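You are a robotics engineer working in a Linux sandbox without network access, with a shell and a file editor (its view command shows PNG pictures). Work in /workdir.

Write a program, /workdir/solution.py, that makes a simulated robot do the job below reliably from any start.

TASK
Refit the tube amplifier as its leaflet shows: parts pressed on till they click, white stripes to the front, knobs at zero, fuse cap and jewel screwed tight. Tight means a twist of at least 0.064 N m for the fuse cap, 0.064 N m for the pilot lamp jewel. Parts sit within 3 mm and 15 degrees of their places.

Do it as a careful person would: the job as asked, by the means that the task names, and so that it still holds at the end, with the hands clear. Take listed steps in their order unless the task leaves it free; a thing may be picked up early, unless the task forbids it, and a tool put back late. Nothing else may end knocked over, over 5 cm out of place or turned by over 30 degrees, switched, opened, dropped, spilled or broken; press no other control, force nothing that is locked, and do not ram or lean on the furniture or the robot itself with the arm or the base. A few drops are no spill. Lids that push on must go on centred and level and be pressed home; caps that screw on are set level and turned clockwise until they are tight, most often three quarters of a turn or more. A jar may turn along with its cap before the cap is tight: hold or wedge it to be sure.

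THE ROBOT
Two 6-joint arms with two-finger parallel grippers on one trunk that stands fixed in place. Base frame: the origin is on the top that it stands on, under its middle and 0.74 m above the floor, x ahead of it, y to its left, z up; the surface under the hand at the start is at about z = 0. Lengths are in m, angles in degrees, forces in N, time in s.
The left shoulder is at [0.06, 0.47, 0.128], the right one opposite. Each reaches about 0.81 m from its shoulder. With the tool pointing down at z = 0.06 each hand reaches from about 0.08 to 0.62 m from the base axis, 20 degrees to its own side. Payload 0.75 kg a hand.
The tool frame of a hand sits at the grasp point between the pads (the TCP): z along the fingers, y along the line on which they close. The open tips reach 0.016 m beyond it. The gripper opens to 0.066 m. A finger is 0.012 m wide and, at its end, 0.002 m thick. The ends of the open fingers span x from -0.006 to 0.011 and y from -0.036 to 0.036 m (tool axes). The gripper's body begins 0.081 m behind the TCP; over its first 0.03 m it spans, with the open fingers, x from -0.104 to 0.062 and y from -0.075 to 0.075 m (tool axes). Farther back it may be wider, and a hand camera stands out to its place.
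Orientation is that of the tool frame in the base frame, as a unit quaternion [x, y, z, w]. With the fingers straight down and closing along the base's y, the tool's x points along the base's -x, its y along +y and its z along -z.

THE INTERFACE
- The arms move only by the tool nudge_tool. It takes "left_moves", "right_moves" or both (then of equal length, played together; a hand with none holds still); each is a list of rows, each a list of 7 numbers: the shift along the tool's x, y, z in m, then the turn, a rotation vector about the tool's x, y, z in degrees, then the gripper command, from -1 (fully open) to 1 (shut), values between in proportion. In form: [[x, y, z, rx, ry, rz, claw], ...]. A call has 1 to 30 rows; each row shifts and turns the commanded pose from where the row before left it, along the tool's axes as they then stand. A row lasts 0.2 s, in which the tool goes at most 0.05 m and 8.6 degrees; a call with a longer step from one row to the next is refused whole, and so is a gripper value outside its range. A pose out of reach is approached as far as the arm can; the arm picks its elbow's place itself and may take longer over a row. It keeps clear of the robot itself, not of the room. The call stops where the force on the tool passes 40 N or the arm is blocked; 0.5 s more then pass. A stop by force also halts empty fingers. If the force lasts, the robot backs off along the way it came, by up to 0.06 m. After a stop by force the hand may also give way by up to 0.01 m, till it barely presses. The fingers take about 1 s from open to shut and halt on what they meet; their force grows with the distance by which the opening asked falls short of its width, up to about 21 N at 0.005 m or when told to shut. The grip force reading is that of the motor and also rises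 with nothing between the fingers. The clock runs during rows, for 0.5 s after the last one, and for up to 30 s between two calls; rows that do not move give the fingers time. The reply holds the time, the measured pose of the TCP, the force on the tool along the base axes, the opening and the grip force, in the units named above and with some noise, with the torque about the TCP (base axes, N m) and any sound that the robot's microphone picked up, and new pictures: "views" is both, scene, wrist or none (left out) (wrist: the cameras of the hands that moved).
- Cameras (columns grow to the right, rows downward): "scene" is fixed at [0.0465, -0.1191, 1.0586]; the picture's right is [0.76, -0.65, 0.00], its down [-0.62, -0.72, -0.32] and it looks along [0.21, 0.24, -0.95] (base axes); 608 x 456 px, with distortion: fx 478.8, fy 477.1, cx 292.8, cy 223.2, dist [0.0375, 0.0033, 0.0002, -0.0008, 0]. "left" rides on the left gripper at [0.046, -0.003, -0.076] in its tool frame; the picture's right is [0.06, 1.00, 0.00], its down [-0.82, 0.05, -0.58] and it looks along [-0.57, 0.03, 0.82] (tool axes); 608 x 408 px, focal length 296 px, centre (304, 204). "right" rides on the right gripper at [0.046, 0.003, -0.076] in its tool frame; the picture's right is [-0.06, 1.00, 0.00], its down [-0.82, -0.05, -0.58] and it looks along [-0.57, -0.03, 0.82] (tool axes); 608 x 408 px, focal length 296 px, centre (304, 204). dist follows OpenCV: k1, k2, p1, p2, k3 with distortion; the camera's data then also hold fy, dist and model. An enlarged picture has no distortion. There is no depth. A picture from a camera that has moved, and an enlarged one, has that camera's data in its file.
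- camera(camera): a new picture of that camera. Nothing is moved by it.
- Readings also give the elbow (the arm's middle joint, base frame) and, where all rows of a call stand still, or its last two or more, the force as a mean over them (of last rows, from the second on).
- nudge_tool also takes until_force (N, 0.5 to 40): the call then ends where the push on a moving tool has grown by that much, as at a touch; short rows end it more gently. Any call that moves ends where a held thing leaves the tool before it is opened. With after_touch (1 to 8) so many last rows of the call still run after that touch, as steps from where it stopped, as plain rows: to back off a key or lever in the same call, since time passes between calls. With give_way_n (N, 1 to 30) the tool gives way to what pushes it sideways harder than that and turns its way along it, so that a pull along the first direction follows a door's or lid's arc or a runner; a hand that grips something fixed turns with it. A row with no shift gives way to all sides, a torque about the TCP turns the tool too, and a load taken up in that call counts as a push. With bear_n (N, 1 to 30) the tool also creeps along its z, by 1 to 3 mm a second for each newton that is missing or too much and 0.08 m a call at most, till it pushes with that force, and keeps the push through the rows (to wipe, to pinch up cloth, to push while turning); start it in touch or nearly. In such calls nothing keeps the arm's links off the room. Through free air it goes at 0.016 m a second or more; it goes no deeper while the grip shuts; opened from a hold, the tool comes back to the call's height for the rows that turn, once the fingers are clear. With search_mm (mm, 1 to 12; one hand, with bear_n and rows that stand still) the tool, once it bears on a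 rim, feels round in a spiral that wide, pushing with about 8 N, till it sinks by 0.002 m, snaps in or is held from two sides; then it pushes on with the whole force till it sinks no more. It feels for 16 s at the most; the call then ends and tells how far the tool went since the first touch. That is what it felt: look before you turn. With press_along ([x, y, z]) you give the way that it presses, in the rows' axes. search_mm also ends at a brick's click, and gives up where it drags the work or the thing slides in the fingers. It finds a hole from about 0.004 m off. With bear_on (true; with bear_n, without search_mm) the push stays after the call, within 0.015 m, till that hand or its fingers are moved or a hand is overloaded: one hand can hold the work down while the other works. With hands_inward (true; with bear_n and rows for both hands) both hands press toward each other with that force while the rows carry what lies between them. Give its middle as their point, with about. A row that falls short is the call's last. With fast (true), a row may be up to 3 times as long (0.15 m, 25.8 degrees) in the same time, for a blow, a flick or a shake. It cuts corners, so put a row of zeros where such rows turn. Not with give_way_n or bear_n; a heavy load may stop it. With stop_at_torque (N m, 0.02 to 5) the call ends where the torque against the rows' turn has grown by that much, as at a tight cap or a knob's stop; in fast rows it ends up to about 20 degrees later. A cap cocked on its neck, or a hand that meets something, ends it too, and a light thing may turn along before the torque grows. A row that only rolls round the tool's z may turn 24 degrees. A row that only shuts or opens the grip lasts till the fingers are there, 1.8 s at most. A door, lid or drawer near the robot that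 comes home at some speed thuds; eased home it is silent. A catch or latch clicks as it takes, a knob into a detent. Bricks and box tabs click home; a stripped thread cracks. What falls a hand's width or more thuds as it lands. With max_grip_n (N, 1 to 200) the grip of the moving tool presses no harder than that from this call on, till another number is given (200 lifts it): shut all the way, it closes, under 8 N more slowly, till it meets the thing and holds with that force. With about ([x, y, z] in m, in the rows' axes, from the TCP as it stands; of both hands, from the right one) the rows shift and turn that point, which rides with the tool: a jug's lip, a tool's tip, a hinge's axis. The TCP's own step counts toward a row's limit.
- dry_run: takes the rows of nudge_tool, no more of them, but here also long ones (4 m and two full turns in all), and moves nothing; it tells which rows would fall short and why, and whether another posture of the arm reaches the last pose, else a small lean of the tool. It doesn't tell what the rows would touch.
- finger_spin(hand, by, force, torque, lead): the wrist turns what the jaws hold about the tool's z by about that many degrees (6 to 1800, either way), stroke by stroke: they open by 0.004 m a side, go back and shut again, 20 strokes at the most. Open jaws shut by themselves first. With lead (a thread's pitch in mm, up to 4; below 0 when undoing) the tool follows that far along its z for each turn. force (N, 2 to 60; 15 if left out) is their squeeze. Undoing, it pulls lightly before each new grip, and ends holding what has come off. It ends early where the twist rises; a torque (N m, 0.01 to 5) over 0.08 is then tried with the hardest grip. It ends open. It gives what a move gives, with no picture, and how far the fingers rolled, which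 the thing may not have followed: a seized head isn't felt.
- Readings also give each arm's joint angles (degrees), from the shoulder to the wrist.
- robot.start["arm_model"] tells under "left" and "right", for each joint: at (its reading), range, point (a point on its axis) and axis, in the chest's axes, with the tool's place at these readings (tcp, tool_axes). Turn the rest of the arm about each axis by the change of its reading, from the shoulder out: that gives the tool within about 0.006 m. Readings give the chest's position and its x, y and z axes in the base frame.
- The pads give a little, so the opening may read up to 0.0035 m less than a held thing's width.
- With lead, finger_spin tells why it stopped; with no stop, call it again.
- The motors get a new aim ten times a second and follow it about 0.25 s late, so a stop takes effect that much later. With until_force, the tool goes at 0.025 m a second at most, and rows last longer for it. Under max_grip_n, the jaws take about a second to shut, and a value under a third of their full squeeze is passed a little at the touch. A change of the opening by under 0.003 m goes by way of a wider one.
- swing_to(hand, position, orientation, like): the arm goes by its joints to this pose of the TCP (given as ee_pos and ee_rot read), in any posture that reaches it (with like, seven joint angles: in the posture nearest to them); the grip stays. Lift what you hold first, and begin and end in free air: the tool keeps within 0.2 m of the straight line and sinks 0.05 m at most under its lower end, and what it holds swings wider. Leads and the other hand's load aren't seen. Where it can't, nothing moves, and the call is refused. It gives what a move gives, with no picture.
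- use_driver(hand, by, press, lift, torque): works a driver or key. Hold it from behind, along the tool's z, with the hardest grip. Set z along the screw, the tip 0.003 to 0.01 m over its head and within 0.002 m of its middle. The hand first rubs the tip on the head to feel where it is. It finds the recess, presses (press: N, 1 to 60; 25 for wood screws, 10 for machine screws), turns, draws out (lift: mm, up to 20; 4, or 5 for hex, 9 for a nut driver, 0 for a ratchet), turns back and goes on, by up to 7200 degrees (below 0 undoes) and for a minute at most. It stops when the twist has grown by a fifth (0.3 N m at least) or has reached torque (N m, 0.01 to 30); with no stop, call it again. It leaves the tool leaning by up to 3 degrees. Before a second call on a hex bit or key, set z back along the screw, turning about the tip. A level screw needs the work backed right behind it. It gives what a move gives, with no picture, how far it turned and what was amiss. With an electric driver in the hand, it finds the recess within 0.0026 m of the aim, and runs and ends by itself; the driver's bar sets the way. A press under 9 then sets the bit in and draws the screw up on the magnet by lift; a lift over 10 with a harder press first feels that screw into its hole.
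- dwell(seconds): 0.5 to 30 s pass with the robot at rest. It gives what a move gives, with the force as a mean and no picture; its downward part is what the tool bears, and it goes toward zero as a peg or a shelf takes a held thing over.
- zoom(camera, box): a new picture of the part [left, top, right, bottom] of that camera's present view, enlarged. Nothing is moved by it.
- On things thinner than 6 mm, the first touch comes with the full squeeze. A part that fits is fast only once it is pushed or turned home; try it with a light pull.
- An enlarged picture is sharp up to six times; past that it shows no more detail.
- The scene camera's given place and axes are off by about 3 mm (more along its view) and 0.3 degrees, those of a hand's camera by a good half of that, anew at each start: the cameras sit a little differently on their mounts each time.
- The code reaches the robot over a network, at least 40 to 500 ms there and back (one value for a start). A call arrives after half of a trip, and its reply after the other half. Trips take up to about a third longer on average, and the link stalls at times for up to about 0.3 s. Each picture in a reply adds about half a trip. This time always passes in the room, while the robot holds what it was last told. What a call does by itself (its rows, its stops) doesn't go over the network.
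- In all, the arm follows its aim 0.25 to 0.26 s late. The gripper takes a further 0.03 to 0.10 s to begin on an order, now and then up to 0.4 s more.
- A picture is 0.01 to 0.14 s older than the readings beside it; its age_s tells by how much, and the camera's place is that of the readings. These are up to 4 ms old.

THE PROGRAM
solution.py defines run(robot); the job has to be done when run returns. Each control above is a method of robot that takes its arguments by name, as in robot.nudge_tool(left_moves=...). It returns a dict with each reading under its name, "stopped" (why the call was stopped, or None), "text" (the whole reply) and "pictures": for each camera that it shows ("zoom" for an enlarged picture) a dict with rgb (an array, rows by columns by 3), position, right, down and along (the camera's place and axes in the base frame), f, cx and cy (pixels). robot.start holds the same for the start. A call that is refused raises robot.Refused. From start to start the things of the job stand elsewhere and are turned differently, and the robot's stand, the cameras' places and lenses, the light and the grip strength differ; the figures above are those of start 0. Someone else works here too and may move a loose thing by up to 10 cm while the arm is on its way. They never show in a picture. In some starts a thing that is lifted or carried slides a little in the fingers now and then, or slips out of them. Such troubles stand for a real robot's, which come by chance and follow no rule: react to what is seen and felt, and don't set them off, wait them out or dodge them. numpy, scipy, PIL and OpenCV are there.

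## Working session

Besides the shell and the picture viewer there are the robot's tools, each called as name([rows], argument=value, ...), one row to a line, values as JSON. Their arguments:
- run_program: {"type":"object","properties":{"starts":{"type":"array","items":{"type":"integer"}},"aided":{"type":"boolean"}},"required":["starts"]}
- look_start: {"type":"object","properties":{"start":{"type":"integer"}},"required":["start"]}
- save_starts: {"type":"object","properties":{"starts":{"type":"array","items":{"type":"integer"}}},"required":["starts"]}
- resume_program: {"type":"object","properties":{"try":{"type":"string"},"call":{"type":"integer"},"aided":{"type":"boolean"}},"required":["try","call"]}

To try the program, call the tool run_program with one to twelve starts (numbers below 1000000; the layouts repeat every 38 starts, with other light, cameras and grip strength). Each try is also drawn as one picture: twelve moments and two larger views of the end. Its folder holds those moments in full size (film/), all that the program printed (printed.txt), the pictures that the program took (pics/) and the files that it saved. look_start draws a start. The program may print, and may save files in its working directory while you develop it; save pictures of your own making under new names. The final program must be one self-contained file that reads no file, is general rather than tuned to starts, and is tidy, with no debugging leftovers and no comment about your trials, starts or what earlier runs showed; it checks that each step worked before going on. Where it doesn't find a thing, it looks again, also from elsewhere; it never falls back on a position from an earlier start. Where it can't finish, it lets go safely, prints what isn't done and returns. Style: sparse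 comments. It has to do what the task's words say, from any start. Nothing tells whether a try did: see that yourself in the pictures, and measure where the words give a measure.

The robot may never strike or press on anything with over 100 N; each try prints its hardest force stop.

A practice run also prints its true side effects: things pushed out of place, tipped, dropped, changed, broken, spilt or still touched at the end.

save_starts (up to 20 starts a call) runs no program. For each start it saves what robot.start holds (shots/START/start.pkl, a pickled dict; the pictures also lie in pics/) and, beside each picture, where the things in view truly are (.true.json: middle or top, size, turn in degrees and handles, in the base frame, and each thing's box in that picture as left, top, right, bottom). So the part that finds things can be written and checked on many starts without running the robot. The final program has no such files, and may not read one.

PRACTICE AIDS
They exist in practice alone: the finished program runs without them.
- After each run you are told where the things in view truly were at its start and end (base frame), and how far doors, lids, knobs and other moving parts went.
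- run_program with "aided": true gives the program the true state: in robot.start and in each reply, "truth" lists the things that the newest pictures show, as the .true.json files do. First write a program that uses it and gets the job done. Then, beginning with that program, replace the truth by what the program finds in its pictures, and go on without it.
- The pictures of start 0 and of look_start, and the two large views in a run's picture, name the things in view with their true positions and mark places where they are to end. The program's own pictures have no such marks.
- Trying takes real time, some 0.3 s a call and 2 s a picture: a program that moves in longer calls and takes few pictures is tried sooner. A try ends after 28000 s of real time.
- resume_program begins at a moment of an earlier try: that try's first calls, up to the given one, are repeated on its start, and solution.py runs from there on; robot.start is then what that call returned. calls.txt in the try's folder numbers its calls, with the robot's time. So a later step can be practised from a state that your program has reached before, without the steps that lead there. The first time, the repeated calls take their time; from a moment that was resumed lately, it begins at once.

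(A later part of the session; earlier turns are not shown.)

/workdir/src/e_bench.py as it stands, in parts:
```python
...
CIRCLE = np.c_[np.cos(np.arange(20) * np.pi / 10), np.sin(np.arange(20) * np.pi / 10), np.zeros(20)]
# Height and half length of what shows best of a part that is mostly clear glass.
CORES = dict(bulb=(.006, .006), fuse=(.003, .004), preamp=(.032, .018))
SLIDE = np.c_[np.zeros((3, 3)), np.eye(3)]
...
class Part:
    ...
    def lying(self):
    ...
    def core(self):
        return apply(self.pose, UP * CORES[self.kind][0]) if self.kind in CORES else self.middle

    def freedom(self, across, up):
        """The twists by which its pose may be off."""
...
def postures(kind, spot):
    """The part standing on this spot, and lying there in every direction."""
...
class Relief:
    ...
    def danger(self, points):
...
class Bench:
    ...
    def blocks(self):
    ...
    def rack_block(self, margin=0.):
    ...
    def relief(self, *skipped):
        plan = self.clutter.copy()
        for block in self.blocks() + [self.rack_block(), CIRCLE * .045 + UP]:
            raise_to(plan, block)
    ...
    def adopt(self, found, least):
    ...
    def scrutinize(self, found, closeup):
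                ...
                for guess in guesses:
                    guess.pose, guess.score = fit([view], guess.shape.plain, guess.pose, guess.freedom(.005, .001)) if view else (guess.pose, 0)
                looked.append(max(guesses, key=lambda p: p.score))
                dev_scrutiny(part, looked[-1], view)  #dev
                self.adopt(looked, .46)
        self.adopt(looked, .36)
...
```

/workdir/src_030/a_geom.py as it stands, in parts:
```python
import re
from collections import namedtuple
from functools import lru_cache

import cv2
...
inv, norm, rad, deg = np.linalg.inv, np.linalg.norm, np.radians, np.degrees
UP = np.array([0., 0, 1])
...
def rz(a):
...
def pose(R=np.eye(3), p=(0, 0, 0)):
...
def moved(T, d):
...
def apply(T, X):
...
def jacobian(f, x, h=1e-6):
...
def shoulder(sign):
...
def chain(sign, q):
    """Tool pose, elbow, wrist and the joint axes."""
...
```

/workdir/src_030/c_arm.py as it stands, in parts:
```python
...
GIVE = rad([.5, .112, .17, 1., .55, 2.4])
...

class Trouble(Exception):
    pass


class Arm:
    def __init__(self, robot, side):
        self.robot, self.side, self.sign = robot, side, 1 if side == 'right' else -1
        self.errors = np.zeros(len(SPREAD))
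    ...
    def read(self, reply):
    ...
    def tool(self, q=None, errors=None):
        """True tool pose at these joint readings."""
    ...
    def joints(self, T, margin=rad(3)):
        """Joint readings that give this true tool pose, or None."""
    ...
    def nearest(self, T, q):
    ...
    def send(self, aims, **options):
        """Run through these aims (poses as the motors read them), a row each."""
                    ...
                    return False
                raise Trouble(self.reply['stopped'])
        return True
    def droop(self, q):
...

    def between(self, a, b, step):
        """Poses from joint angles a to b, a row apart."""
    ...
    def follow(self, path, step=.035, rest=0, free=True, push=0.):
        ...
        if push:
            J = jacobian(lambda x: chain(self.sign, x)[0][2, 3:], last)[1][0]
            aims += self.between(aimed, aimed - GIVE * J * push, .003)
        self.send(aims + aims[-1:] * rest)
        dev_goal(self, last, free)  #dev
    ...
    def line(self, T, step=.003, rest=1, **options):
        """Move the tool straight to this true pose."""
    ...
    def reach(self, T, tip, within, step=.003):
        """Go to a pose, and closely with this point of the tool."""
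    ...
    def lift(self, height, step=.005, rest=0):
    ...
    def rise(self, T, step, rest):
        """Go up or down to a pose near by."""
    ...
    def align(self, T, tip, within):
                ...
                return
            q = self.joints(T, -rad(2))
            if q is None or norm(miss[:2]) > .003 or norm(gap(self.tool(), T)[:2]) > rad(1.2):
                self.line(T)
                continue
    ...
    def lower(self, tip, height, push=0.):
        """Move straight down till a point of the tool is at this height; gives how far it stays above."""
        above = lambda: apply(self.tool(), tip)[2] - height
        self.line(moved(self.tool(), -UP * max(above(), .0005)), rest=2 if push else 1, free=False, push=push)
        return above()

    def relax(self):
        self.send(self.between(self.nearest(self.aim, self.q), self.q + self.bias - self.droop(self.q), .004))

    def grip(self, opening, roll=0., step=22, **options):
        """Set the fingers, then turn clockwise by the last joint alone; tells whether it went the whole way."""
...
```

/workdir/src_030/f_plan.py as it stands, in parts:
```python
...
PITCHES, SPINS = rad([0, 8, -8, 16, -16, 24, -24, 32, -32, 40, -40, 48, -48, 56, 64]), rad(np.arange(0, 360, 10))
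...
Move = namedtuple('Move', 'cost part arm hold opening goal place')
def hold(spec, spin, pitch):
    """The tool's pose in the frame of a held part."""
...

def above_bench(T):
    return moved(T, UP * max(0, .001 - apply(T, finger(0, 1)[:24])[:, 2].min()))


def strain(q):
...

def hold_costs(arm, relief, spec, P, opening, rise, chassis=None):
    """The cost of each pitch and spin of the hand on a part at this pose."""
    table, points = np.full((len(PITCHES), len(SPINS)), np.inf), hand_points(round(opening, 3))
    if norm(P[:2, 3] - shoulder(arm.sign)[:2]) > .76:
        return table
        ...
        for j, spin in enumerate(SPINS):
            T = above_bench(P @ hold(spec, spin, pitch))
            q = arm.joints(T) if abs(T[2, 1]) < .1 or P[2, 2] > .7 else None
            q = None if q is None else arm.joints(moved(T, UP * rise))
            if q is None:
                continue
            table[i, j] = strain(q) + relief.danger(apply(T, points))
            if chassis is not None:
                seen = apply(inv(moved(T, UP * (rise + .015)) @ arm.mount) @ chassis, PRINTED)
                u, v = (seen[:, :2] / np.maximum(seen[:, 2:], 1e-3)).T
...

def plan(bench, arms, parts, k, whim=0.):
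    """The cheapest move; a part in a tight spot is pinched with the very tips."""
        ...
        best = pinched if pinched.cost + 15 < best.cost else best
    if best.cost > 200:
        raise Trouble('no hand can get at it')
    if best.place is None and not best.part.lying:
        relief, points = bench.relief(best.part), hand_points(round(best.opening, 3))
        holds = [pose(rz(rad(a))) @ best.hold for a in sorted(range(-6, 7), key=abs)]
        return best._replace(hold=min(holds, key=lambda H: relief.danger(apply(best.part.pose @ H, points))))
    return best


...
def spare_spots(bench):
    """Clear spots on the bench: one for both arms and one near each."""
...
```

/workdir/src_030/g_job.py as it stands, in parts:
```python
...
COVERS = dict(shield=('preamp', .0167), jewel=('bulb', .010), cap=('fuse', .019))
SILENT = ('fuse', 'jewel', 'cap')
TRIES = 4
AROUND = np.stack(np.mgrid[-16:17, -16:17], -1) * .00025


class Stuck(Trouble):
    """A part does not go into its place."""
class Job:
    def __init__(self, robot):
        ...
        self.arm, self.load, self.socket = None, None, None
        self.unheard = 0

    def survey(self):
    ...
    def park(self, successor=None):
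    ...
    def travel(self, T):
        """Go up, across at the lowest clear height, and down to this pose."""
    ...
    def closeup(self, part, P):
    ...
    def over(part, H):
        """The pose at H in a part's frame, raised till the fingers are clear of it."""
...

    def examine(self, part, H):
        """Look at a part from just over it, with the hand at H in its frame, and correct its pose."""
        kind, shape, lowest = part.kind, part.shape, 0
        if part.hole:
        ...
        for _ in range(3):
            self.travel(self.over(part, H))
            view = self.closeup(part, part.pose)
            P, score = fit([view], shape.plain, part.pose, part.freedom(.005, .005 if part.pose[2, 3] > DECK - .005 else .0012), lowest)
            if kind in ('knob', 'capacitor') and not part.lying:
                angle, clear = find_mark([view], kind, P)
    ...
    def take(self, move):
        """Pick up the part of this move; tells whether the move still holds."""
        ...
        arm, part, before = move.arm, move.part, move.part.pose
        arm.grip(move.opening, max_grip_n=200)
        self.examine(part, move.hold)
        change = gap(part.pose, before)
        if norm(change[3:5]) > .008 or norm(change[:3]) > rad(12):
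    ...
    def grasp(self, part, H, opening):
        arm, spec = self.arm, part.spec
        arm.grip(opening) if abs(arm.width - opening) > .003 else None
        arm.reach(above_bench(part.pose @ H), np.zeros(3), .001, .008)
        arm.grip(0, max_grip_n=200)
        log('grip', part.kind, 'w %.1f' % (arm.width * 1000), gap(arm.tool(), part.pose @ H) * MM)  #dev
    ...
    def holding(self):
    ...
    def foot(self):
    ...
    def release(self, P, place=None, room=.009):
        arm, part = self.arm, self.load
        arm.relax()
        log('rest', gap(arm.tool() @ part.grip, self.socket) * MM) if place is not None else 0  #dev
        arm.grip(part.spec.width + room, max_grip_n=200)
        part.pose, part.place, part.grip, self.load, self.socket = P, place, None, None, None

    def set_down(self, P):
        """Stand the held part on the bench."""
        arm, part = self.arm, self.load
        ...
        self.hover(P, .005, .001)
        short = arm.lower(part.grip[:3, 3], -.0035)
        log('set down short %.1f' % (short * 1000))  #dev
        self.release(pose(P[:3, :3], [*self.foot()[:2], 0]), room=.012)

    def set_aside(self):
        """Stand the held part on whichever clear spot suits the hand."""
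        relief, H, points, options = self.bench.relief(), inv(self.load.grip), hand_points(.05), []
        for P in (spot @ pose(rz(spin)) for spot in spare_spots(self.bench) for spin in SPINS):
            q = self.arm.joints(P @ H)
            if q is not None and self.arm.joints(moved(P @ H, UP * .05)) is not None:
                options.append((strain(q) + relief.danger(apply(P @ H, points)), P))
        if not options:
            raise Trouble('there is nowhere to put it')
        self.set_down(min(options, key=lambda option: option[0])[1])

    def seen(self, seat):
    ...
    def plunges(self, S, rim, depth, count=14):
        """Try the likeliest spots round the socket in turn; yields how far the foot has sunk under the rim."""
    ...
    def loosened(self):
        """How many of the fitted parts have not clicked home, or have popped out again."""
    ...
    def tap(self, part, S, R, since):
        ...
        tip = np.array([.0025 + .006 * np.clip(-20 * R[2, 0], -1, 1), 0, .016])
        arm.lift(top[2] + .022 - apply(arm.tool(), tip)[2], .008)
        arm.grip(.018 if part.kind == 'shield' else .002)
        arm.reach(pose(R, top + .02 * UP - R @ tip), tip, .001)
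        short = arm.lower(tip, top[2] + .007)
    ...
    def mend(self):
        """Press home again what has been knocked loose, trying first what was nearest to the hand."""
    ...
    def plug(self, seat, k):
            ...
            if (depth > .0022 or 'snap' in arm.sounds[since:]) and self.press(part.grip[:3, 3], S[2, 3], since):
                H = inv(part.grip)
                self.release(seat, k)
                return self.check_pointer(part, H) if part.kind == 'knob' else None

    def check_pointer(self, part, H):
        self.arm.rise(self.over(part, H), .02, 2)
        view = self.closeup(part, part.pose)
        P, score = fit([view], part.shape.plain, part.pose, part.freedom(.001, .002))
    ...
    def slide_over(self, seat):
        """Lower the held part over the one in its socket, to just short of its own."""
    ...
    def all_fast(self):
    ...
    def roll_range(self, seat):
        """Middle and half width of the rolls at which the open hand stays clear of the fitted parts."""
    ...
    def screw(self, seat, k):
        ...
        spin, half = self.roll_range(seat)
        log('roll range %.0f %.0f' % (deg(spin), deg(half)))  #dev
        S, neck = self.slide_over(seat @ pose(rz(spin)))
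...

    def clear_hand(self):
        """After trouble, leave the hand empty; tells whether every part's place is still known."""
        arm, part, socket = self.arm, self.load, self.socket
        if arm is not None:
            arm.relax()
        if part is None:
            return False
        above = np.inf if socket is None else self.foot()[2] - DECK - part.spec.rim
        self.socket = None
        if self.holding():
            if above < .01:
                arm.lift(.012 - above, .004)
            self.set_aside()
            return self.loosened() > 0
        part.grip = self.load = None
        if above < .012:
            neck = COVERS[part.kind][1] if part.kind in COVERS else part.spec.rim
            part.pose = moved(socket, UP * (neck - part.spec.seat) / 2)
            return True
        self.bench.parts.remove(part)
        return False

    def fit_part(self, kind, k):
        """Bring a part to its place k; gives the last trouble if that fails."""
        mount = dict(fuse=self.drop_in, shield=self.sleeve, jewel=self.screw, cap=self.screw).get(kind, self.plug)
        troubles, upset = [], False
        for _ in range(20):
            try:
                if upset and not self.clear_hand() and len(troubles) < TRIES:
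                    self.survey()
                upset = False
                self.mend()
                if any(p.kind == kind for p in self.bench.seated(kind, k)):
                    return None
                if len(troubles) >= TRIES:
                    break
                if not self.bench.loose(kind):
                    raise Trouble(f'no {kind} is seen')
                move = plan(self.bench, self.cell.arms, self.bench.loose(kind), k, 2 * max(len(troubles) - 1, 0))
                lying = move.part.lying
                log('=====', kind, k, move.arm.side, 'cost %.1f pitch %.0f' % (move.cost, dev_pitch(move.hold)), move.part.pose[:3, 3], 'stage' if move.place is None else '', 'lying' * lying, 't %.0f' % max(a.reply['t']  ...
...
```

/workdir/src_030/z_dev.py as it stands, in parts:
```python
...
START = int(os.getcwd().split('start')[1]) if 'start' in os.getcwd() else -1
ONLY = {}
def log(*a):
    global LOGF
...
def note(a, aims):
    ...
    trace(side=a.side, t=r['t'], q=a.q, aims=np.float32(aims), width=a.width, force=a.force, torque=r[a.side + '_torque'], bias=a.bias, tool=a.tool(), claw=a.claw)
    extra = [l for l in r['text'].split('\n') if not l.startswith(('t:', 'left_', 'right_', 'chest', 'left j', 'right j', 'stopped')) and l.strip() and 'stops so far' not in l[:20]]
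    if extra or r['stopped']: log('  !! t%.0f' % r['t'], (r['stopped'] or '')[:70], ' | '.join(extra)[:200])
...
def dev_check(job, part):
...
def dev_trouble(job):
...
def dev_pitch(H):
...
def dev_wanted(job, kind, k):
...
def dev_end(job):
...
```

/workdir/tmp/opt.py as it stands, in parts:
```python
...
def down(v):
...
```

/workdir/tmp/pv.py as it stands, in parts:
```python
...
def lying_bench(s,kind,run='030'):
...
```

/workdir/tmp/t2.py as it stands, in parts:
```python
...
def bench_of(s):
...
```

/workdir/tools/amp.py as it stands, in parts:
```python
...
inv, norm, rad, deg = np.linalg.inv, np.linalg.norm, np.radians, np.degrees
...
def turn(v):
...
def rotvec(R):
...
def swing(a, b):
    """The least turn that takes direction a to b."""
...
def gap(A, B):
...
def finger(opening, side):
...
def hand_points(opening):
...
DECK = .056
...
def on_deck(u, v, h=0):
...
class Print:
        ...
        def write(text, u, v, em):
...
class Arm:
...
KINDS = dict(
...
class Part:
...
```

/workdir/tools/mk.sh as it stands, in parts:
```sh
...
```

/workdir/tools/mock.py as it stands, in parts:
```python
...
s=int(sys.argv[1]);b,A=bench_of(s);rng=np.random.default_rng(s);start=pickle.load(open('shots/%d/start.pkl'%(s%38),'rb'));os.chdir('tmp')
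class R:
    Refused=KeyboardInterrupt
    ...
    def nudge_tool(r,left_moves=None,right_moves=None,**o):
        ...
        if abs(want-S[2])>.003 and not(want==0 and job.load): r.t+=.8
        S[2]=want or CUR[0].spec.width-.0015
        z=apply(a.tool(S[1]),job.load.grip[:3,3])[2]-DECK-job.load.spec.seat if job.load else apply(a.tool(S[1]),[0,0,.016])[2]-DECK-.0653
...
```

```bash
cd /workdir && python - <<'E'
def edit(p, *pairs):
    s=open(p).read()
    for a,b in pairs:
        assert s.count(a)==1,(p,a,s.count(a))
        s=s.replace(a,b)
    open(p,'w').write(s)
edit('src/a_geom.py',('from collections import namedtuple\n','from collections import namedtuple\nfrom contextlib import suppress\n'))
edit('src/c_arm.py',
('''class Trouble(Exception):
    pass
''','''class Trouble(Exception):
    """A step has not worked."""


class Blocked(Trouble):
    """The hand has met something."""
'''),
("raise Trouble(self.reply['stopped'])","raise Blocked(self.reply['stopped'])"),
('''    def between(self, a, b, step):''','''    def pushing(self, q, force):
        """How far the aims lead the joints when the tool presses down."""
        return -force * GIVE * jacobian(lambda x: chain(self.sign, x)[0][2, 3:], q)[1][0]

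    def between(self, a, b, step):'''),
('''            J = jacobian(lambda x: chain(self.sign, x)[0][2, 3:], last)[1][0]
            aims += self.between(aimed, aimed - GIVE * J * push, .003)
''','''            aims += self.between(aimed, aimed + self.pushing(last, push), .003)
'''),
('''                return
            q = self.joints(T, -rad(2))
''','''                return
            if norm(miss) > .002 and norm(self.force) > 14:
                raise Blocked('something is in the way')
            q = self.joints(T, -rad(2))
'''),
('''        self.line(moved(self.tool(), -UP * max(above(), .0005)), rest=2 if push else 1, free=False, push=push)
        return above()

    def relax(self):
        self.send(self.between(self.nearest(self.aim, self.q), self.q + self.bias - self.droop(self.q), .004))
''','''        with suppress(Blocked):
            self.line(moved(self.tool(), -UP * max(above(), .0005)), rest=2 if push else 1, free=False, push=push)
        return above()

    def relax(self, push=0.):
        easy = self.q + self.bias - self.droop(self.q)
        self.send(self.between(self.nearest(self.aim, self.q), easy + self.pushing(self.q, push), .004))

    def open(self, opening):
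        if abs(self.width - opening) > .002 or self.claw == 1:
            self.grip(opening, max_grip_n=200)
'''))
edit('src/e_bench.py',
("self.blocks() + [self.rack_block(), CIRCLE * .045 + UP]:","self.blocks() + [self.rack_block()] + ROBOT:"),
("# Height and half length of what shows best of a part that is mostly clear glass.\nCORES = dict(bulb=(.006, .006), fuse=(.003, .004), preamp=(.032, .018))",
 "ROBOT = [CIRCLE * .045 + UP] + [CIRCLE * .07 + shoulder(sign) + UP * .05 for sign in (-1, 1)]\n# Height of what shows best of a part that is mostly clear glass.\nCORES = dict(bulb=.006, preamp=.032)"),
("UP * CORES[self.kind][0])","UP * CORES[self.kind])"),
("guess.freedom(.005, .001)) if view","guess.freedom(.006, .001)) if view"),
("self.adopt(looked, .46)","self.adopt(looked, .46 - .04 * looked[-1].lying)"))
edit('src/f_plan.py',
('''def above_bench(T):
    return moved(T, UP * max(0, .001 - apply(T, finger(0, 1)[:24])[:, 2].min()))
''','''def grasping(spec, P, H):
    """The tool's pose at H on a part at P, with the fingertips kept off what that rests on."""
    floor = P[2, 3] - spec.width / 2 * (P[2, 2] < .7)
    return moved(P @ H, UP * max(0, floor + .001 - apply(P @ H, finger(0, 1)[:24])[:, 2].min()))
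'''),
('''def hold_costs(arm, relief, spec, P, opening, rise, chassis=None):
    """The cost of each pitch and spin of the hand on a part at this pose."""
    table, points = np.full((len(PITCHES), len(SPINS)), np.inf), hand_points(round(opening, 3))
''','''def pose_cost(arm, relief, T, opening, rise):
    q = None if arm.joints(T) is None else arm.joints(moved(T, UP * rise))
    return np.inf if q is None else strain(q) + relief.danger(apply(T, hand_points(round(opening, 3))))


def hold_costs(arm, relief, spec, P, opening, rise, chassis=None):
    """The cost of each pitch and spin of the hand on a part at this pose."""
    table = np.full((len(PITCHES), len(SPINS)), np.inf)
'''),
('''            T = above_bench(P @ hold(spec, spin, pitch))
            q = arm.joints(T) if abs(T[2, 1]) < .1 or P[2, 2] > .7 else None
            q = None if q is None else arm.joints(moved(T, UP * rise))
            if q is None:
                continue
            table[i, j] = strain(q) + relief.danger(apply(T, points))
            if chassis is not None:
''','''            T = grasping(spec, P, hold(spec, spin, pitch))
            if abs(T[2, 1]) < .1 or P[2, 2] > .7:
                table[i, j] = pose_cost(arm, relief, T, opening, rise)
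            if chassis is not None and table[i, j] < np.inf:
'''),
('''def plan(bench''','''def shifts(bench, arms, part):
    """The ways to lay a part down elsewhere, turned so that a hand can stand it up from there."""
    spec, relief, opening = part.spec, bench.relief(part), part.spec.width + .012
    cost = lambda arm, P, H: pose_cost(arm, relief, grasping(spec, P, H), opening, .04)
    goals = [lying.pose for spot in spare_spots(bench) for lying in postures(part.kind, spot[:3, 3])[1:]]
    onward = [min(cost(arm, P, hold(spec, 0, PITCHES[-1])) for arm in arms) for P in goals]
    for arm in arms:
        for H in (hold(spec, spin, way * rad(pitch)) for spin, way in ((0, 1), (np.pi, -1)) for pitch in (90, 75, 105, 120)):
            taking = cost(arm, part.pose, H) + 2 * abs(H[2, 2])
            for P, later in zip(goals, onward):
                yield Move(taking + cost(arm, P, H) + later, part, arm, H, opening, P, None)


def plan(bench'''),
('''    if best.cost > 200:
        raise Trouble('no hand can get at it')
    if best.place is None and not best.part.lying:
        relief, points = bench.relief(best.part), hand_points(round(best.opening, 3))
        holds = [pose(rz(rad(a))) @ best.hold for a in sorted(range(-6, 7), key=abs)]
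        return best._replace(hold=min(holds, key=lambda H: relief.danger(apply(best.part.pose @ H, points))))
    return best
''','''    relief = bench.relief(best.part)
    taking = lambda H: pose_cost(best.arm, relief, grasping(spec, best.part.pose, H), best.opening, .04)
    if best.part.lying:
        shift = cheapest(shifts(bench, arms, best.part))
        best = shift if shift.cost + 15 < taking(best.hold) else best
    elif best.place is None:
        best = best._replace(hold=min((pose(rz(rad(a))) @ best.hold for a in sorted(range(-6, 7), key=abs)), key=taking))
    if best.cost > 200:
        raise Trouble('no hand can get at it')
    return best
'''))
edit('src/g_job.py',
('''        self.unheard = 0
''','''        self.unheard, self.upset = 0, False
'''),
('''    def examine(self, part, H):
        """Look at a part from just over it, with the hand at H in its frame, and correct its pose."""
''','''    def examine(self, part, H, opening):
        """Look at a part from just over it, with the hand at H in its frame, and correct its pose."""
'''),
('''            self.travel(self.over(part, H))
            view = self.closeup(part, part.pose)
            P, score = fit([view], shape.plain''','''            self.travel(self.over(part, H))
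            self.arm.open(opening)
            view = self.closeup(part, part.pose)
            P, score = fit([view], shape.plain'''),
('''        arm.grip(move.opening, max_grip_n=200)
        self.examine(part, move.hold)
''','''        arm.open(min(move.opening, arm.width))
        self.examine(part, move.hold, move.opening)
'''),
('''        arm.grip(opening) if abs(arm.width - opening) > .003 else None
        arm.reach(above_bench(part.pose @ H), np.zeros(3), .001, .008)
''','''        arm.open(opening)
        arm.reach(grasping(spec, part.pose, H), np.zeros(3), .001, .008)
'''),
('''            arm.grip(opening)
            raise Trouble(f'the {part.kind} was missed')''','''            arm.open(opening)
            raise Trouble(f'the {part.kind} was missed')'''),
('''        arm, part = self.arm, self.load
        arm.relax()
        log('rest\'''','''        """Let go of the held part, which is at this pose, and lift the fingers clear of it."""
        arm, part = self.arm, self.load
        arm.relax(3)
        log('rest\''''),
('''        arm.grip(part.spec.width + room, max_grip_n=200)
        part.pose, part.place, part.grip, self.load, self.socket = P, place, None, None, None
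''','''        arm.open(part.spec.width + room)
        part.pose, part.place, part.grip, self.load, self.socket = P, place, None, None, None
        arm.lift(self.over(part, inv(P) @ arm.tool())[2, 3] + .003 - arm.tool()[2, 3], .012, 1)
'''),
('''        """Stand the held part on the bench."""''','''        """Put the held part on the bench."""'''),
('''        short = arm.lower(part.grip[:3, 3], -.0035)
        log('set down short %.1f' % (short * 1000))  #dev
        self.release(pose(P[:3, :3], [*self.foot()[:2], 0]), room=.012)
''','''        if arm.lower(part.grip[:3, 3], P[2, 3] - .0035) > .009:
            raise Blocked('something is in the way')
        log('set down short %.1f' % ((self.foot()[2] - P[2, 3] + .0035) * 1000))  #dev
        self.release(pose(P[:3, :3], [*self.foot()[:2], P[2, 3]]), room=.012)
'''),
('''        """Stand the held part on whichever clear spot suits the hand."""
        relief, H, points, options = self.bench.relief(), inv(self.load.grip), hand_points(.05), []
        for P in (spot @ pose(rz(spin)) for spot in spare_spots(self.bench) for spin in SPINS):
            q = self.arm.joints(P @ H)
            if q is not None and self.arm.joints(moved(P @ H, UP * .05)) is not None:
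                options.append((strain(q) + relief.danger(apply(P @ H, points)), P))
        if not options:
            raise Trouble('there is nowhere to put it')
        self.set_down(min(options, key=lambda option: option[0])[1])
''','''        """Put the held part on whichever clear spot suits the hand, standing if it can."""
        relief, H, goals = self.bench.relief(), inv(self.load.grip), []
        for spot in spare_spots(self.bench):
            goals += [spot @ pose(rz(spin)) for spin in SPINS] + [p.pose for p in postures(self.load.kind, spot[:3, 3])[1:]]
        self.set_down(min(goals, key=lambda P: pose_cost(self.arm, relief, P @ H, .05, .05) - 50 * P[2, 2] + 3 * np.random.random()))
'''),
('''        arm.lift(top[2] + .022 - apply(arm.tool(), tip)[2], .008)
        arm.grip(.018 if part.kind == 'shield' else .002)
''','''        arm.open(.018 if part.kind == 'shield' else .002)
'''),
('''        arm.relax()
        arm.lift(.01)
        return None if clicked else rest''','''        arm.lift(.014)
        return None if clicked else rest'''),
('''                H = inv(part.grip)
                self.release(seat, k)
                return self.check_pointer(part, H) if part.kind == 'knob' else None

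    def check_pointer(self, part, H):
        self.arm.rise(self.over(part, H), .02, 2)
''','''                self.release(seat, k)
                return self.check_pointer(part) if part.kind == 'knob' else None

    def check_pointer(self, part):
'''))
E
grep -n "def roll_range" src/g_job.py; grep -n "^def run" src/g_job.py
```

```text
344:    def roll_range(self, seat):
461:def run(robot):
```

```bash
cd /workdir && grep -h "tighten\|roll range" runs/030_start*/dev.txt | awk '{printf "%s | ", $0} END {print ""}' | sed 's/roll range/\nroll/g' | cut -c1-150 | head -30; python - <<'E'
p='src/g_job.py';s=open(p).read()
s=s.replace('''        arm.lift(.014)
''','''        arm.relax()
        arm.lift(.014)
''')
a=s.index('    def roll_range');b=s.index('    def clear_hand')
s=s[:a]+'''    def roll_range(self, T):
        """Middle and half width of the rolls from this pose at which the open hand stays clear of the fitted parts."""
        angles = rad(np.arange(-60, 61, 1.5))
        others = [p for p in self.bench.parts if p.place is not None and p.spec.places != self.load.spec.places]
        room = np.array([min([.012] + [p.distance(apply(P, hand_points(.03))) for p in others]) * (self.arm.joints(P) is not None)
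                         for P in (T @ pose(rz(a)) for a in angles)])
        runs, _ = label(room > room.max() - .0035)
        run = angles[runs == np.bincount(runs, (runs > 0) * (1.2 - np.abs(angles))).argmax()]
        return run.mean(), np.clip(np.ptp(run) / 2, rad(6), rad(40))

    def lean_back(self, middle):
        """Lean the open hand away from the capacitors till there is room for long strokes; gives its pose and half a stroke."""
        axis = np.array([.002, 0, self.load.spec.depth])
        for lean in rad([0, 6, 9, 12]):
            R = turn(-lean * self.bench.chassis[:3, 1]) @ middle[:3, :3]
            T = pose(R, apply(middle, axis) - R @ axis)
            roll, half = self.roll_range(T)
            if half > rad(21):
                break
        log('lean %.0f roll %.0f half %.0f' % (deg(lean), deg(roll), deg(half)))  #dev
        self.arm.open(self.load.spec.width + .007)
        self.arm.reach(T @ pose(rz(roll)), axis, .001)
        return T @ pose(rz(roll)), half

    def wind(self, middle, half, most):
        """Turn a cap stroke by stroke about this pose of the hand, till it is tight; gives how far it went."""
        arm, spec, way = self.arm, self.load.spec, np.sign(most)
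        axis, turned, stroke, firm = np.array([.002, 0, spec.depth]), 0, half, way < 0
        while turned < abs(most):
            if turned or firm or arm.claw < 1:
                T = moved(middle, -UP * np.clip(turned * .0002 * way, 0, .004)) @ pose(rz(-way * half))
                arm.grip(spec.width + .007, rotvec(arm.tool()[:3, :3].T @ T[:3, :3])[2])
                if norm((apply(arm.tool(), axis) - apply(T, axis)) * [1.3, 1.3, 1]) > .002:
                    arm.align(T, axis, .001)
                stroke = 2 * half
            before = arm.q[5]
            if way > 0 and (firm or turned > rad(1250)):
                whole = arm.grip(0, min(stroke, rad(43)), 1.5, max_grip_n=200, stop_at_torque=.1)
                log('tighten %.1f' % deg(abs(arm.q[5] - before)), whole, 'after %.0f' % deg(turned), arm.reply[arm.side + '_torque'][2])  #dev
                if not whole:
                    break
            else:
                whole = arm.grip(0, way * stroke, 12, **(dict(max_grip_n=200) if firm else dict(max_grip_n=10, stop_at_torque=.08)))
            turned, firm = turned + abs(arm.q[5] - before) + 1e-3, not whole
            log('stroke %.0f' % deg(turned), whole, gap(arm.tool(), middle)[3:] * 1000, 'w %.1f' % (arm.width * 1000), arm.reply[arm.side + '_torque'][2], 't%.0f' % arm.reply['t'])  #dev
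            if not whole:
                arm.relax()
        return turned

    def screw(self, seat, k):
        """Start a cap upright on its thread and wind it tight; one that binds early is cocked, and is taken off again."""
        arm, part, spec = self.arm, self.load, self.load.spec
        roll, half = self.roll_range(seat @ inv(part.grip))
        log('roll range %.0f %.0f' % (deg(roll), deg(half)))  #dev
        S, neck = self.slide_over(seat @ pose(rz(-roll)))
        depths, failures = [], 0
        for depth in self.plunges(S, neck, .008):
            depths.append(depth)
            self.all_fast()
            if depth > (.0012 if part.kind == 'jewel' else .0022) or len(depths) > 3 and depth > max(depths) - .0006:
                T = arm.tool()
                middle = pose(swing(T[:3, 2], -UP) @ T[:3, :3], [*S[:2, 3], T[2, 3]]) @ pose(p=[-.002, 0, 0])
                stance, turned = (middle, half), self.wind(middle, half, START_TURN)
                if turned >= START_TURN:
                    stance = self.lean_back(middle)
                    turned += self.wind(*stance, MOST_TURN - turned)
                if LEAST_TURN < turned < MOST_TURN:
                    return self.release(seat, k)
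                log('NOTE not tight after %.0f' % deg(turned))  #dev
                if turned < MOST_TURN:
                    self.wind(*stance, -turned - rad(120))
                part.pose = moved(S, UP * (neck - .003 - spec.seat))
                self.grasp(part, inv(part.pose) @ middle, spec.width + .007)
                failures += 1
                if failures == 3:
                    raise Stuck(f'the {part.kind} does not take its thread')

'''+s[b:]
s=s.replace("TRIES = 4\n","TRIES = 4\nSTART_TURN, LEAST_TURN, MOST_TURN = rad([50, 650, 1800])\n")
a=s.index('    def clear_hand')
s=s[:a]+'''    def clear_hand(self):
        """After trouble, leave the hand empty and clear; tells whether every part's place is still known."""
        arm, part, socket, known = self.arm, self.load, self.socket, False
        if arm is not None:
            arm.relax()
        above = np.inf if socket is None else self.foot()[2] - DECK - part.spec.rim
        self.socket = None
        if self.holding():
            if above < .01:
                arm.lift(.012 - above, .004)
            self.set_aside()
            known = self.loosened() > 0
        elif above < .012:
            neck = COVERS[part.kind][1] if part.kind in COVERS else part.spec.rim
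            part.pose, part.grip, known = moved(socket, UP * (neck - part.spec.seat) / 2), None, True
        elif part is not None:
            self.bench.parts.remove(part)
        self.load = None
        self.park()
        self.upset = False
        return known

    def fit_part(self, kind, k):
        """Bring a part to its place k; gives the last trouble if that fails."""
        mount = dict(fuse=self.drop_in, shield=self.sleeve, jewel=self.screw, cap=self.screw).get(kind, self.plug)
        troubles = []
        for _ in range(20):
            try:
                if self.upset and not self.clear_hand() and len(troubles) < TRIES:
                    self.survey()
                self.mend()
                if any(p.kind == kind for p in self.bench.seated(kind, k)):
                    return None
                if len(troubles) >= TRIES:
                    break
                if not self.bench.loose(kind):
                    raise Trouble(f'no {kind} is seen')
                move = plan(self.bench, self.cell.arms, self.bench.loose(kind), k, 2 * max(len(troubles) - 1, 0))
                lying = move.part.lying
                log('=====', kind, k, move.arm.side, 'cost %.1f pitch %.0f' % (move.cost, dev_pitch(move.hold)), move.part.pose[:3, 3], 'stage' if move.place is None else '', 'lying' * lying, 't %.0f' % max(a.reply['t'] for a in self.cell.arms))  #dev
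                if not self.take(move):
                    continue
                if move.place is not None:
                    mount(move.goal, k)
                    dev_check(self, move.part)  #dev
                    continue
                self.set_down(move.goal)
                if lying and not move.part.lying and kind in ('power', 'rectifier'):
                    self.survey()
            except Trouble as trouble:
                log('TROUBLE', trouble)  #dev
                dev_trouble(self)  #dev
                troubles.append(trouble)
                self.upset = True
                if len(troubles) > TRIES + 2:
                    break
        return troubles[-1] if troubles else Trouble('it does not stay as it should')

    def finish(self):
        for _ in range(TRIES):
            with suppress(Trouble):
                return self.clear_hand()
        print('not done: the hand could not be cleared and parked')


def run(robot):
    job = Job(robot)
    job.survey()
    for kind, spec in KINDS.items():
        for k in range(len(spec.places)):
            if not dev_wanted(job, kind, k): continue  #dev
            trouble = f'the {COVERS[kind][0]} is not in' if kind in COVERS and not job.bench.seated(kind, k) else job.fit_part(kind, k)
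            if trouble:
                print(f'not done: {kind} {k + 1}: {trouble}')
    dev_end(job)  #dev
    job.finish()
'''
open(p,'w').write(s)
p='src/z_dev.py';s=open(p).read()
s=s.replace("    extra = [l for","    if r['t'] > LIMIT: raise TimeoutError\n    extra = [l for").replace("ONLY = {}\n","ONLY, LIMIT = {}, 2700\n")
s+='''
job_run = run
def run(robot):
    try: job_run(robot)
    except Exception:
        import traceback; log(traceback.format_exc()); print('crash', traceback.format_exc().splitlines()[-1][:80])
'''
open(p,'w').write(s)
E
sh tools/mk.sh; (python tools/mock.py 114; python tools/sum.py -a tmp | cut -c1-120; grep -h "lean\|roll range\|tighten" tmp/dev.txt; grep -A12 Traceback tmp/dev.txt)
```

```text
roll -2 8 | 
roll -2 10 | tighten 2.5 False after 1498 -0.14 | 
roll 8 35 | tighten 2.3 False after 1111 -0.07 | 
roll -2 10 | 
roll 20 29 | tighten 5.4 False after 1175 -0.04 | 
roll -1 7 | 
roll 22 26 | tighten 2.0 False after 1209 0.07 | 
roll -10 16 | tighten 11.7 False after 1053 -0.1 | 
roll 9 38 | tighten 1.1 False after 1086 -0.06 | 
roll -22 16 | tighten 6.1 False after 1031 -0.04 | 
roll 10 35 | tighten 24.6 True after 383 0.03 | tighten 1.9 False after 1195 -0.07 | 
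roll -1 10 | tighten 8.8 False after 1300 -0.14 | 
roll 9 36 | tighten 4.3 False after 1130 -0.04 | 
roll -2 10 | tighten 12.4 False after 1286 0.01 | 
roll 9 36 | tighten 2.1 False after 1132 -0.15 | 
roll 8 10 | tighten 4.7 False after 1244 -0.11 | 
roll -1 37 | tighten 1.7 False after 1146 -0.11 | 
roll -2 10 | tighten 19.6 True after 1398 0.06 | tighten 21.6 True after 1691 -0.07 | 
roll 8 10 | 
roll 19 28 | tighten 1.7 False after 1162 -0.02 | 
roll -2 9 | tighten 9.1 False after 1219 -0.04 | 
roll 9 38 | tighten 3.9 False after 1119 0.0 | 
sim 1371 calls 641 pics 77 cpu 41
# tmp t 1363 plain 0 | 
   power0 l c0.0 p0: ex.70 5.5 P0:-1.0!
   power1 l c0.9 p0: ex.70 5.5 P0:-1.0!
   rectifier0 l c0.0 p0: ex.70 5.5 P0:-1.1!
   capacitor0 l c4.6 p-16: ex.70 5.5 P0:-1.0!
   capacitor1 l c0.7 p0: ex.70 5.4 P0:-1.0!
   preamp0 l c1.3 p8: ex.70 5.5 P0:-1.0!
   preamp1 l c0.7 p0: ex.70 5.5 P0:-1.0!
   preamp2 l c0.7 p0: ex.70 5.5 P0:-1.0!
   shield0 l c1.8 p8: ex.70 s0.0 P0:-1.0!
   shield1 r c6.5 p0 stage: ex.70 s0.0
   shield1 l c1.5 p8: ex.70 s0.0 P0:-1.0!
   shield2 r c8.7 p-24 stage: ex.70 s-0.0
   shield2 l c1.5 p8: ex.70 s0.0 P0:-1.0!
   bulb0 l c0.7 p0: ex.70 5.5 P0:-1.0!
   fuse0 l c1.9 p-8: ex.70 5.0 s0.0
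   jewel0 r c18.1 p16 stage: ex.70 s-0.0
   jewel0 l c12.1 p0: ex.70 roll2+10 8.0 tight911/0.0
   cap0 r c6.9 p0: ex.70 roll-9+34 8.0 tight893/0.0
   knob0 r c5.0 p0 stage: ex.70 s0.0
   knob0 l c0.8 p0: ex.70 5.5 P0:-1.0!
   knob1 r c6.9 p0 stage: ex.70 s0.0
   knob1 l c2.6 p8: ex.70 5.5 P0:-1.0!
   knob2 r c4.7 p16: ex.70 5.4 P0:-0.9!
   knob3 r c5.3 p-8: ex.70 5.5 P0:-1.0!
   knob4 r c7.9 p8 stage: ex.70 s-0.0
   knob4 r c3.3 p-8: <tr4/0> ex.70 5.6 P0:-1.1!
roll range 2 10
lean 12 roll -3 half 6
tighten 0.0 False after 911 0
roll range -9 34
lean 0 roll -0 half 34
tighten 0.0 False after 893 0
```

```bash
cd /workdir && cat > tmp/lr.py <<'E'
import sys; sys.path.insert(0,'/workdir/tmp')
from t2 import *
for s in (114,116,119):
  b,A=bench_of(s);caps=[Part('capacitor',b.seat('capacitor',k)) for k in (0,1)]+[Part('fuse',b.seat('fuse',0))];seat=b.seat('jewel',0);spec=KINDS['jewel']
  print(s,seat[:3,3],b.chassis[:3,1])
  for arm in A:
    for lean in (0,6,9,12,15):
        middle=seat@hold(spec,0,0);axis=np.array([.002,0,spec.depth]);R=turn(-rad(lean)*b.chassis[:3,1])@middle[:3,:3];T=pose(R,apply(middle,axis)-R@axis)
        print('  ',arm.side,lean,' '.join(('%2.0f'%(1000*min(p.distance(apply(T@pose(rz(a)),hand_points(.03))) for p in caps)) if arm.joints(T@pose(rz(a))) is not None else ' x') for a in rad(np.arange(-35,36,5))))
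E
python tmp/lr.py
```

```text
114 [ 0.27 -0.02  0.06] [-0.01  1.    0.  ]
   left 0  0  0  0  0  2  5  9  9  9  7  4  0  0  0  0
   left 6  3  2  3  5  8  9  9  9  9  9  9  5  2  0  0
   left 9  5  5  6  8  8  9  9 10  9  9  8  7  5  3  2
   left 12  6  6  7  8  8 10  9 10  9  9  8  7  8  6  5
   left 15  6  6  7  8  9 10 10 10  9  9  8  7  8  9  9
   right 0  0  0  0  0  2  5  9  9  9  7  4  0  0  0  0
   right 6  3  2  3  5  8  9  9  9  9  9  9  5  2  0  0
   right 9  5  5  6  8  8  9  9 10  9  9  8  7  5  3  2
   right 12  6  6  7  8  8 10  9 10  9  9  8  7  8  6  5
   right 15  6  6  7  8  9 10 10 10  9  9  8  7  8  9  9
116 [ 0.27 -0.07  0.06] [-0.  1.  0.]
   left 0  0  0  0  0  2  5  9  9  9  7  4  0  0  0  0
   left 6  3  2  3  5  8  9  9  9  9  9  9  5  2  0  0
   left 9  5  5  6  8  8  9  9 10  9  9  8  7  5  3  2
   left 12  6  6  7  8  8 10  9 10  9  9  8  7  8  6  5
   left 15  6  6  7  8  9 10 10 10  9  9  8  7  8  9  9
   right 0  0  0  0  0  2  5  9  9  9  7  4  0  0  0  0
   right 6  3  2  3  5  8  9  9  9  9  9  9  5  2  0  0
   right 9  5  5  6  8  8  9  9 10  9  9  8  7  5  3  2
   right 12  6  6  7  8  8 10  9 10  9  9  8  7  8  6  5
   right 15  6  6  7  8  9 10 10 10  9  9  8  7  8  9  9
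119 [ 0.28 -0.02  0.06] [-0.01  1.    0.  ]
   left 0  0  0  0  0  2  5  9  9  9  7  4  0  0  0  0
   left 6  3  2  3  5  8  9  9  9  9  9  9  5  2  0  0
   left 9  5  5  6  8  8  9  9 10  9  9  8  7  5  3  2
   left 12  6  6  7  8  8 10  9 10  9  9  8  7  8  6  5
   left 15  6  6  7  8  9 10 10 10  9  9  8  7  8  9  9
   right 0  0  0  0  0  2  5  9  9  9  7  4  0  0  0  0
   right 6  3  2  3  5  8  9  9  9  9  9  9  5  2  0  0
   right 9  5  5  6  8  8  9  9 10  9  9  8  7  5  3  2
   right 12  6  6  7  8  8 10  9 10  9  9  8  7  8  6  5
   right 15  6  6  7  8  9 10 10 10  9  9  8  7  8  9  9
```

```bash
cd /workdir && cat > tmp/lr.py <<'E'
import sys; sys.path.insert(0,'/workdir/tmp')
from t2 import *
b,A=bench_of(114);arm=A[0]
for kind,others in (('jewel',[('capacitor',0),('capacitor',1),('fuse',0)]),('cap',[('capacitor',0),('capacitor',1),('jewel',0)])):
  seat=b.seat(kind,0);spec=KINDS[kind]
  for o in others:
    p=Part(o[0],b.seat(*o))
    for lean,dz in ((0,.003),(6,0),(12,.003),(12,-.002)):
        middle=moved(seat@hold(spec,0,0),UP*dz);axis=np.array([.002,0,spec.depth]);R=turn(-rad(lean)*b.chassis[:3,1])@middle[:3,:3];T=pose(R,apply(middle,axis)-R@axis)
        print('%-6s%-18s%3d %3.0f |'%(kind,o,lean,dz*1000),' '.join('%2.0f'%(1000*p.distance(apply(T@pose(rz(a)),hand_points(.03)))) for a in rad(np.arange(-45,46,5))))
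E
python tmp/lr.py
```

```text
jewel ('capacitor', 0)    0   3 |  2  1  0  0  0  0  2  5  9 12 14 17 18 20 21 23 22 21 19
jewel ('capacitor', 0)    6   0 |  7  4  3  2  3  5  8 11 15 18 20 23 24 25 27 28 26 25 23
jewel ('capacitor', 0)   12   3 | 12 10  9  9 10 11 14 17 21 24 26 29 30 31 33 32 31 29 28
jewel ('capacitor', 0)   12  -2 | 11  9  8  8  9 11 14 17 21 24 26 29 30 31 33 32 31 29 28
jewel ('capacitor', 1)    0   3 | 14 15 16 18 20 18 17 15 14 12  9  7  4  0  0  0  0  0  0
jewel ('capacitor', 1)    6   0 | 18 20 21 22 24 24 22 21 20 18 15 13  9  5  2  0  0  0  1
jewel ('capacitor', 1)   12   3 | 22 25 26 27 29 30 28 27 26 24 21 19 15 12  9  7  6  6  6
jewel ('capacitor', 1)   12  -2 | 22 25 26 27 29 30 28 27 26 24 21 19 15 12  9  6  5  5  6
jewel ('fuse', 0)         0   3 | 12 10  8  7  7  8  9 10 11 11 11 10 10  9  8  9 10 12 14
jewel ('fuse', 0)         6   0 | 10  8  6  5  6  7  8  9  9  9  9  9  9  7  7  8  9 12 14
jewel ('fuse', 0)        12   3 | 10  8  7  7  7  9 10 10 11 11 10 10  9  9  9 10 11 13 16
jewel ('fuse', 0)        12  -2 |  8  6  5  4  6  7  8  9  8  9  8  8  7  6  6  8 10 12 15
cap   ('capacitor', 0)    0   3 |  5  7  9 11 12 14 15 17 16 14 13 11 10  7  5  3  0  0  0
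cap   ('capacitor', 0)    6   0 |  9 11 13 16 17 18 20 22 21 19 18 16 15 12 10  7  4  1  0
cap   ('capacitor', 0)   12   3 | 14 17 19 21 23 24 25 27 27 25 24 22 20 18 16 13 10  7  5
cap   ('capacitor', 0)   12  -2 | 13 16 18 20 22 23 25 26 26 24 23 22 20 17 15 12  9  6  4
cap   ('capacitor', 1)    0   3 | 44 43 41 38 36 32 29 26 24 22 21 21 22 23 25 27 28 27 27
cap   ('capacitor', 1)    6   0 | 48 47 45 43 40 37 33 30 28 26 25 24 25 26 28 30 31 31 31
cap   ('capacitor', 1)   12   3 | 53 51 50 48 46 43 39 36 34 32 31 30 30 31 32 34 35 36 36
cap   ('capacitor', 1)   12  -2 | 52 51 50 48 45 42 38 35 33 31 29 29 29 30 31 33 34 35 35
cap   ('jewel', 0)        0   3 | 11  9  8  7  7  7  7  7  8  8  7  7  6  5  5  5  6  6  8
cap   ('jewel', 0)        6   0 |  9  8  6  6  5  5  6  6  7  6  6  6  5  4  4  4  5  6  7
cap   ('jewel', 0)       12   3 | 10  9  8  7  7  7  7  8  8  8  7  7  6  5  5  5  6  7  8
cap   ('jewel', 0)       12  -2 |  9  7  6  5  4  4  5  5  5  5  5  5  4  3  2  3  3  4  6
```

```bash
cd /workdir && cat > tools/ed.py <<'E'
def edit(p, *pairs):
    s=open(p).read()
    for a,b in pairs:
        assert s.count(a)==1,(p,a,s.count(a))
        s=s.replace(a,b)
    open(p,'w').write(s)
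E
python - <<'E'
import sys; sys.path.insert(0,'tools')
from ed import edit
edit('src/g_job.py',
("stays clear of the fitted parts.\"\"\"\n        angles","stays clear of the tall parts.\"\"\"\n        angles"),
("if p.place is not None and p.spec.places != self.load.spec.places]","if p.place is not None and p.shape.height > .05]"),
("""        return run.mean(), np.clip(np.ptp(run) / 2, rad(6), rad(40))
""","""        half = np.clip(np.ptp(run) / 2, rad(6), rad(25))
        spare = max(np.ptp(run) / 2 - half, 0)
        return run.mean() - np.clip(run.mean(), -spare / 2, spare / 2), half
"""))
E
sh tools/mk.sh; for s in 114 119; do python tools/mock.py $s; grep -h "lean\|roll range\|tighten" tmp/dev.txt; grep -A12 Traceback tmp/dev.txt; done
cat > tmp/pv2.py <<'E'
import sys; sys.path.insert(0,'/workdir/tmp')
from pv import *
for a in sys.argv[1:]:
    s,kind=a.split(':');b,A,parts=lying_bench(s,kind);txt=a;t0=time.time();k=1 if kind=='capacitor' else 0
    for _ in range(4):
        m=plan(b,A,parts,k);txt+=' | %s p%.0f c%.0f from %s to %s%s'%(m.arm.side[0],dev_pitch(m.hold),m.cost,m.part.core[:2].round(2),m.goal[:2,3].round(2),' lying %.0f'%deg(np.arctan2(m.goal[1,2],m.goal[0,2])) if m.goal[2,2]<.7 else '')
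        m.part.pose=m.goal
        if m.place is not None: break
    print(txt,'%.0fs'%(time.time()-t0))
E
python tmp/pv2.py 130:capacitor 143:capacitor 128:capacitor 161:bulb 163:bulb 143:bulb
```

```text
sim 1237 calls 544 pics 77 cpu 39
roll range 1 6
lean 12 roll -1 half 25
tighten 0.0 False after 944 0
roll range -8 22
lean 0 roll -1 half 22
tighten 0.0 False after 928 0
sim 1158 calls 514 pics 73 cpu 33
roll range 1 6
lean 12 roll -11 half 25
tighten 0.0 False after 943 0
roll range -8 22
lean 0 roll -1 half 22
tighten 0.0 False after 928 0
130:capacitor | l p-90 c0 from [0.23 0.37] to [0.2  0.18] lying -120 | l p-48 c18 from [0.18 0.15] to [0.11 0.19] | l p0 c1 from [0.11 0.19] to [0.33 0.01] 5s
143:capacitor | l p-90 c0 from [0.15 0.29] to [0.19 0.09] lying 120 | l p64 c23 from [0.17 0.13] to [0.12 0.22] | l p8 c2 from [0.12 0.22] to [ 0.33 -0.04] 5s
128:capacitor | r p90 c1 from [0.2  0.04] to [ 0.15 -0.21] lying 100 | r p48 c19 from [ 0.14 -0.17] to [ 0.18 -0.03] | r p0 c1 from [ 0.18 -0.03] to [ 0.33 -0.09] 5s
161:bulb | l p-40 c22 from [0.33 0.4 ] to [ 0.27 -0.07] 1s
163:bulb | l p64 c45 from [0.26 0.27] to [0.18 0.15] | l p-8 c1 from [0.18 0.15] to [ 0.28 -0.06] 2s
143:bulb | l p-32 c20 from [0.2 0.2] to [ 0.27 -0.07] 2s
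```

```bash
cd /workdir && python - <<'E'
import sys; sys.path.insert(0,'tools')
from ed import edit
edit('tools/mock.py',("class R:","""if len(sys.argv)>2:
    c=b.loose('capacitor')[0];c.pose=postures('capacitor',apply(b.chassis,on_deck(0,135,-56)))[1].pose
    c=b.loose('preamp')[0];c.pose=postures('preamp',apply(b.rack,[-.06,0,.02]))[5].pose;c.hole=None
    c=b.loose('shield')[0];c.pose=postures('shield',c.pose[:3,3])[7].pose
    c=b.loose('knob')[0];c.pose=postures('knob',c.pose[:3,3])[3].pose
    c=b.loose('cap')[0];c.pose=postures('cap',c.pose[:3,3])[11].pose
    c=b.loose('fuse')[0];c.pose=postures('fuse',np.array([.15,.2,0]))[11].pose;c.hole=None
    c=b.loose('power')[0];c.pose=postures('power',np.array([.17,.28,0]))[2].pose;c.hole=None
class R:"""),
("        S[2]=want or","""        if abs(want-S[2])>.002 and job.bench.parts:
            X=apply(a.tool(S[1]),hand_points(round(min(want,S[2]) if want else S[2],3)));near=[p.kind for p in job.bench.parts if p.distance(X)<.001 and p is not CUR[0]]
            if near: print('opening changes at',near,r.t)
        S[2]=want or"""))
E
python tools/mock.py 114 x; python tools/sum.py -a tmp | grep -B0 -A2 "lying" | cut -c1-150; grep -A12 Traceback tmp/dev.txt; grep TROUBLE tmp/dev.txt
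```

```text
opening changes at ['rectifier'] 573.2000000000003
opening changes at ['rectifier'] 574.8000000000003
sim 1578 calls 687 pics 95 cpu 68
   power1 l c36.0 p64 stage lying: ex.70 s-0.0
   power1 l c0.0 p0: ex.70 5.5 P0:-1.0!
   rectifier0 l c0.0 p0: ex.70 5.6 P0:-1.1!
--
   capacitor1 l c0.9 p-75 stage lying: ex.70 s0.0
   capacitor1 l c19.5 p-48 stage lying: ex.70 s-0.0
   capacitor1 l c0.7 p0: ex.70 5.5 P0:-1.1!
   preamp0 l c1.3 p8: ex.70 5.5 P0:-1.0!
--
   preamp2 l c9.7 p-24 lying: ex.70 5.5 P0:-1.0!
   shield0 l c1.8 p8: ex.70 s-0.0 P0:-1.0!
   shield1 r c6.5 p0 stage: ex.70 s0.0
--
   shield2 l c158.2 p-48 stage lying: ex.70 s-0.0
   shield2 l c1.5 p8: ex.70 s0.0 P0:-1.0!
   bulb0 l c0.7 p0: ex.70 5.5 P0:-1.0!
   fuse0 l c35.7 p64 stage lying: ex.70 s-0.0
   fuse0 l c1.7 p8: ex.70 4.9 s0.2
   jewel0 r c18.1 p16 stage: ex.70 s-0.0
--
   cap0 r c4.3 p-75 stage lying: ex.70 s0.0
   cap0 l c71.0 p64 stage lying: ex.70 s-0.0
   cap0 r c6.4 p0: ex.70 roll-8+22 8.0 tight928/0.0
   knob0 r c5.0 p0 stage: ex.70 s0.0
--
   knob4 r c3.6 p75 stage lying: ex.70 s0.0
   knob4 l c16.1 p48 stage lying: ex.70 s-0.0
   knob4 l c3.6 p8: ex.70 5.5 P0:-1.0!
```

```bash
cd /workdir && grep "=====" tmp/dev.txt | sed -n 9,14p; python tools/tr.py tmp 560 580 | grep -v miss | cut -c1-120
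```

```text
===== preamp 0 left cost 1.3 pitch 8 [0.31 0.3  0.01]   t 303
===== preamp 1 left cost 0.7 pitch 0 [0.32 0.41 0.01]   t 336
===== preamp 2 left cost 9.7 pitch -24 [0.28 0.32 0.03]  lying t 370
===== shield 0 left cost 1.8 pitch 8 [ 0.21 -0.08  0.  ]   t 411
===== shield 1 right cost 6.5 pitch 0 [ 0.46 -0.18  0.  ] stage  t 462
===== shield 1 left cost 1.5 pitch 8 [ 0.16 -0.    0.  ]   t 500
561.4 l 1 p [499.64 -40.56  62.11] q6 -11.7 w 40.1 F [0 0 0] tz 0
     # examine shield [-0.71  0.06 -0.82 -0.1 ] score 0.70
565.6 l 17 p [491.92 -26.73 142.23] q6 -22.8 w 40.1 F [0 0 0] tz 0
567.8 l 7 p [491.96 -26.76  63.59] q6 -28.6 w 40.1 F [0 0 0] tz 0
569.2 l 3 p [491.95 -26.76  55.59] q6 -29.3 w 40.1 F [0 0 0] tz 0
571.4 l 7 p [491.96 -26.76  20.51] q6 -32.8 w 40.1 F [0 0 0] tz 0
573.2 l 1 p [491.96 -26.76  20.51] q6 -32.8 w 26.6 F [0 0 0] tz 0
     # grip shield w 26.6 [-0.01 -0.01  0.    0.03 -0.02  0.02]
574.8 l 4 p [491.93 -26.73  28.49] q6 -32.0 w 26.6 F [0 0 0] tz 0
```

```bash
cd /workdir && sh tools/mk.sh
```

```text
(no output)
```

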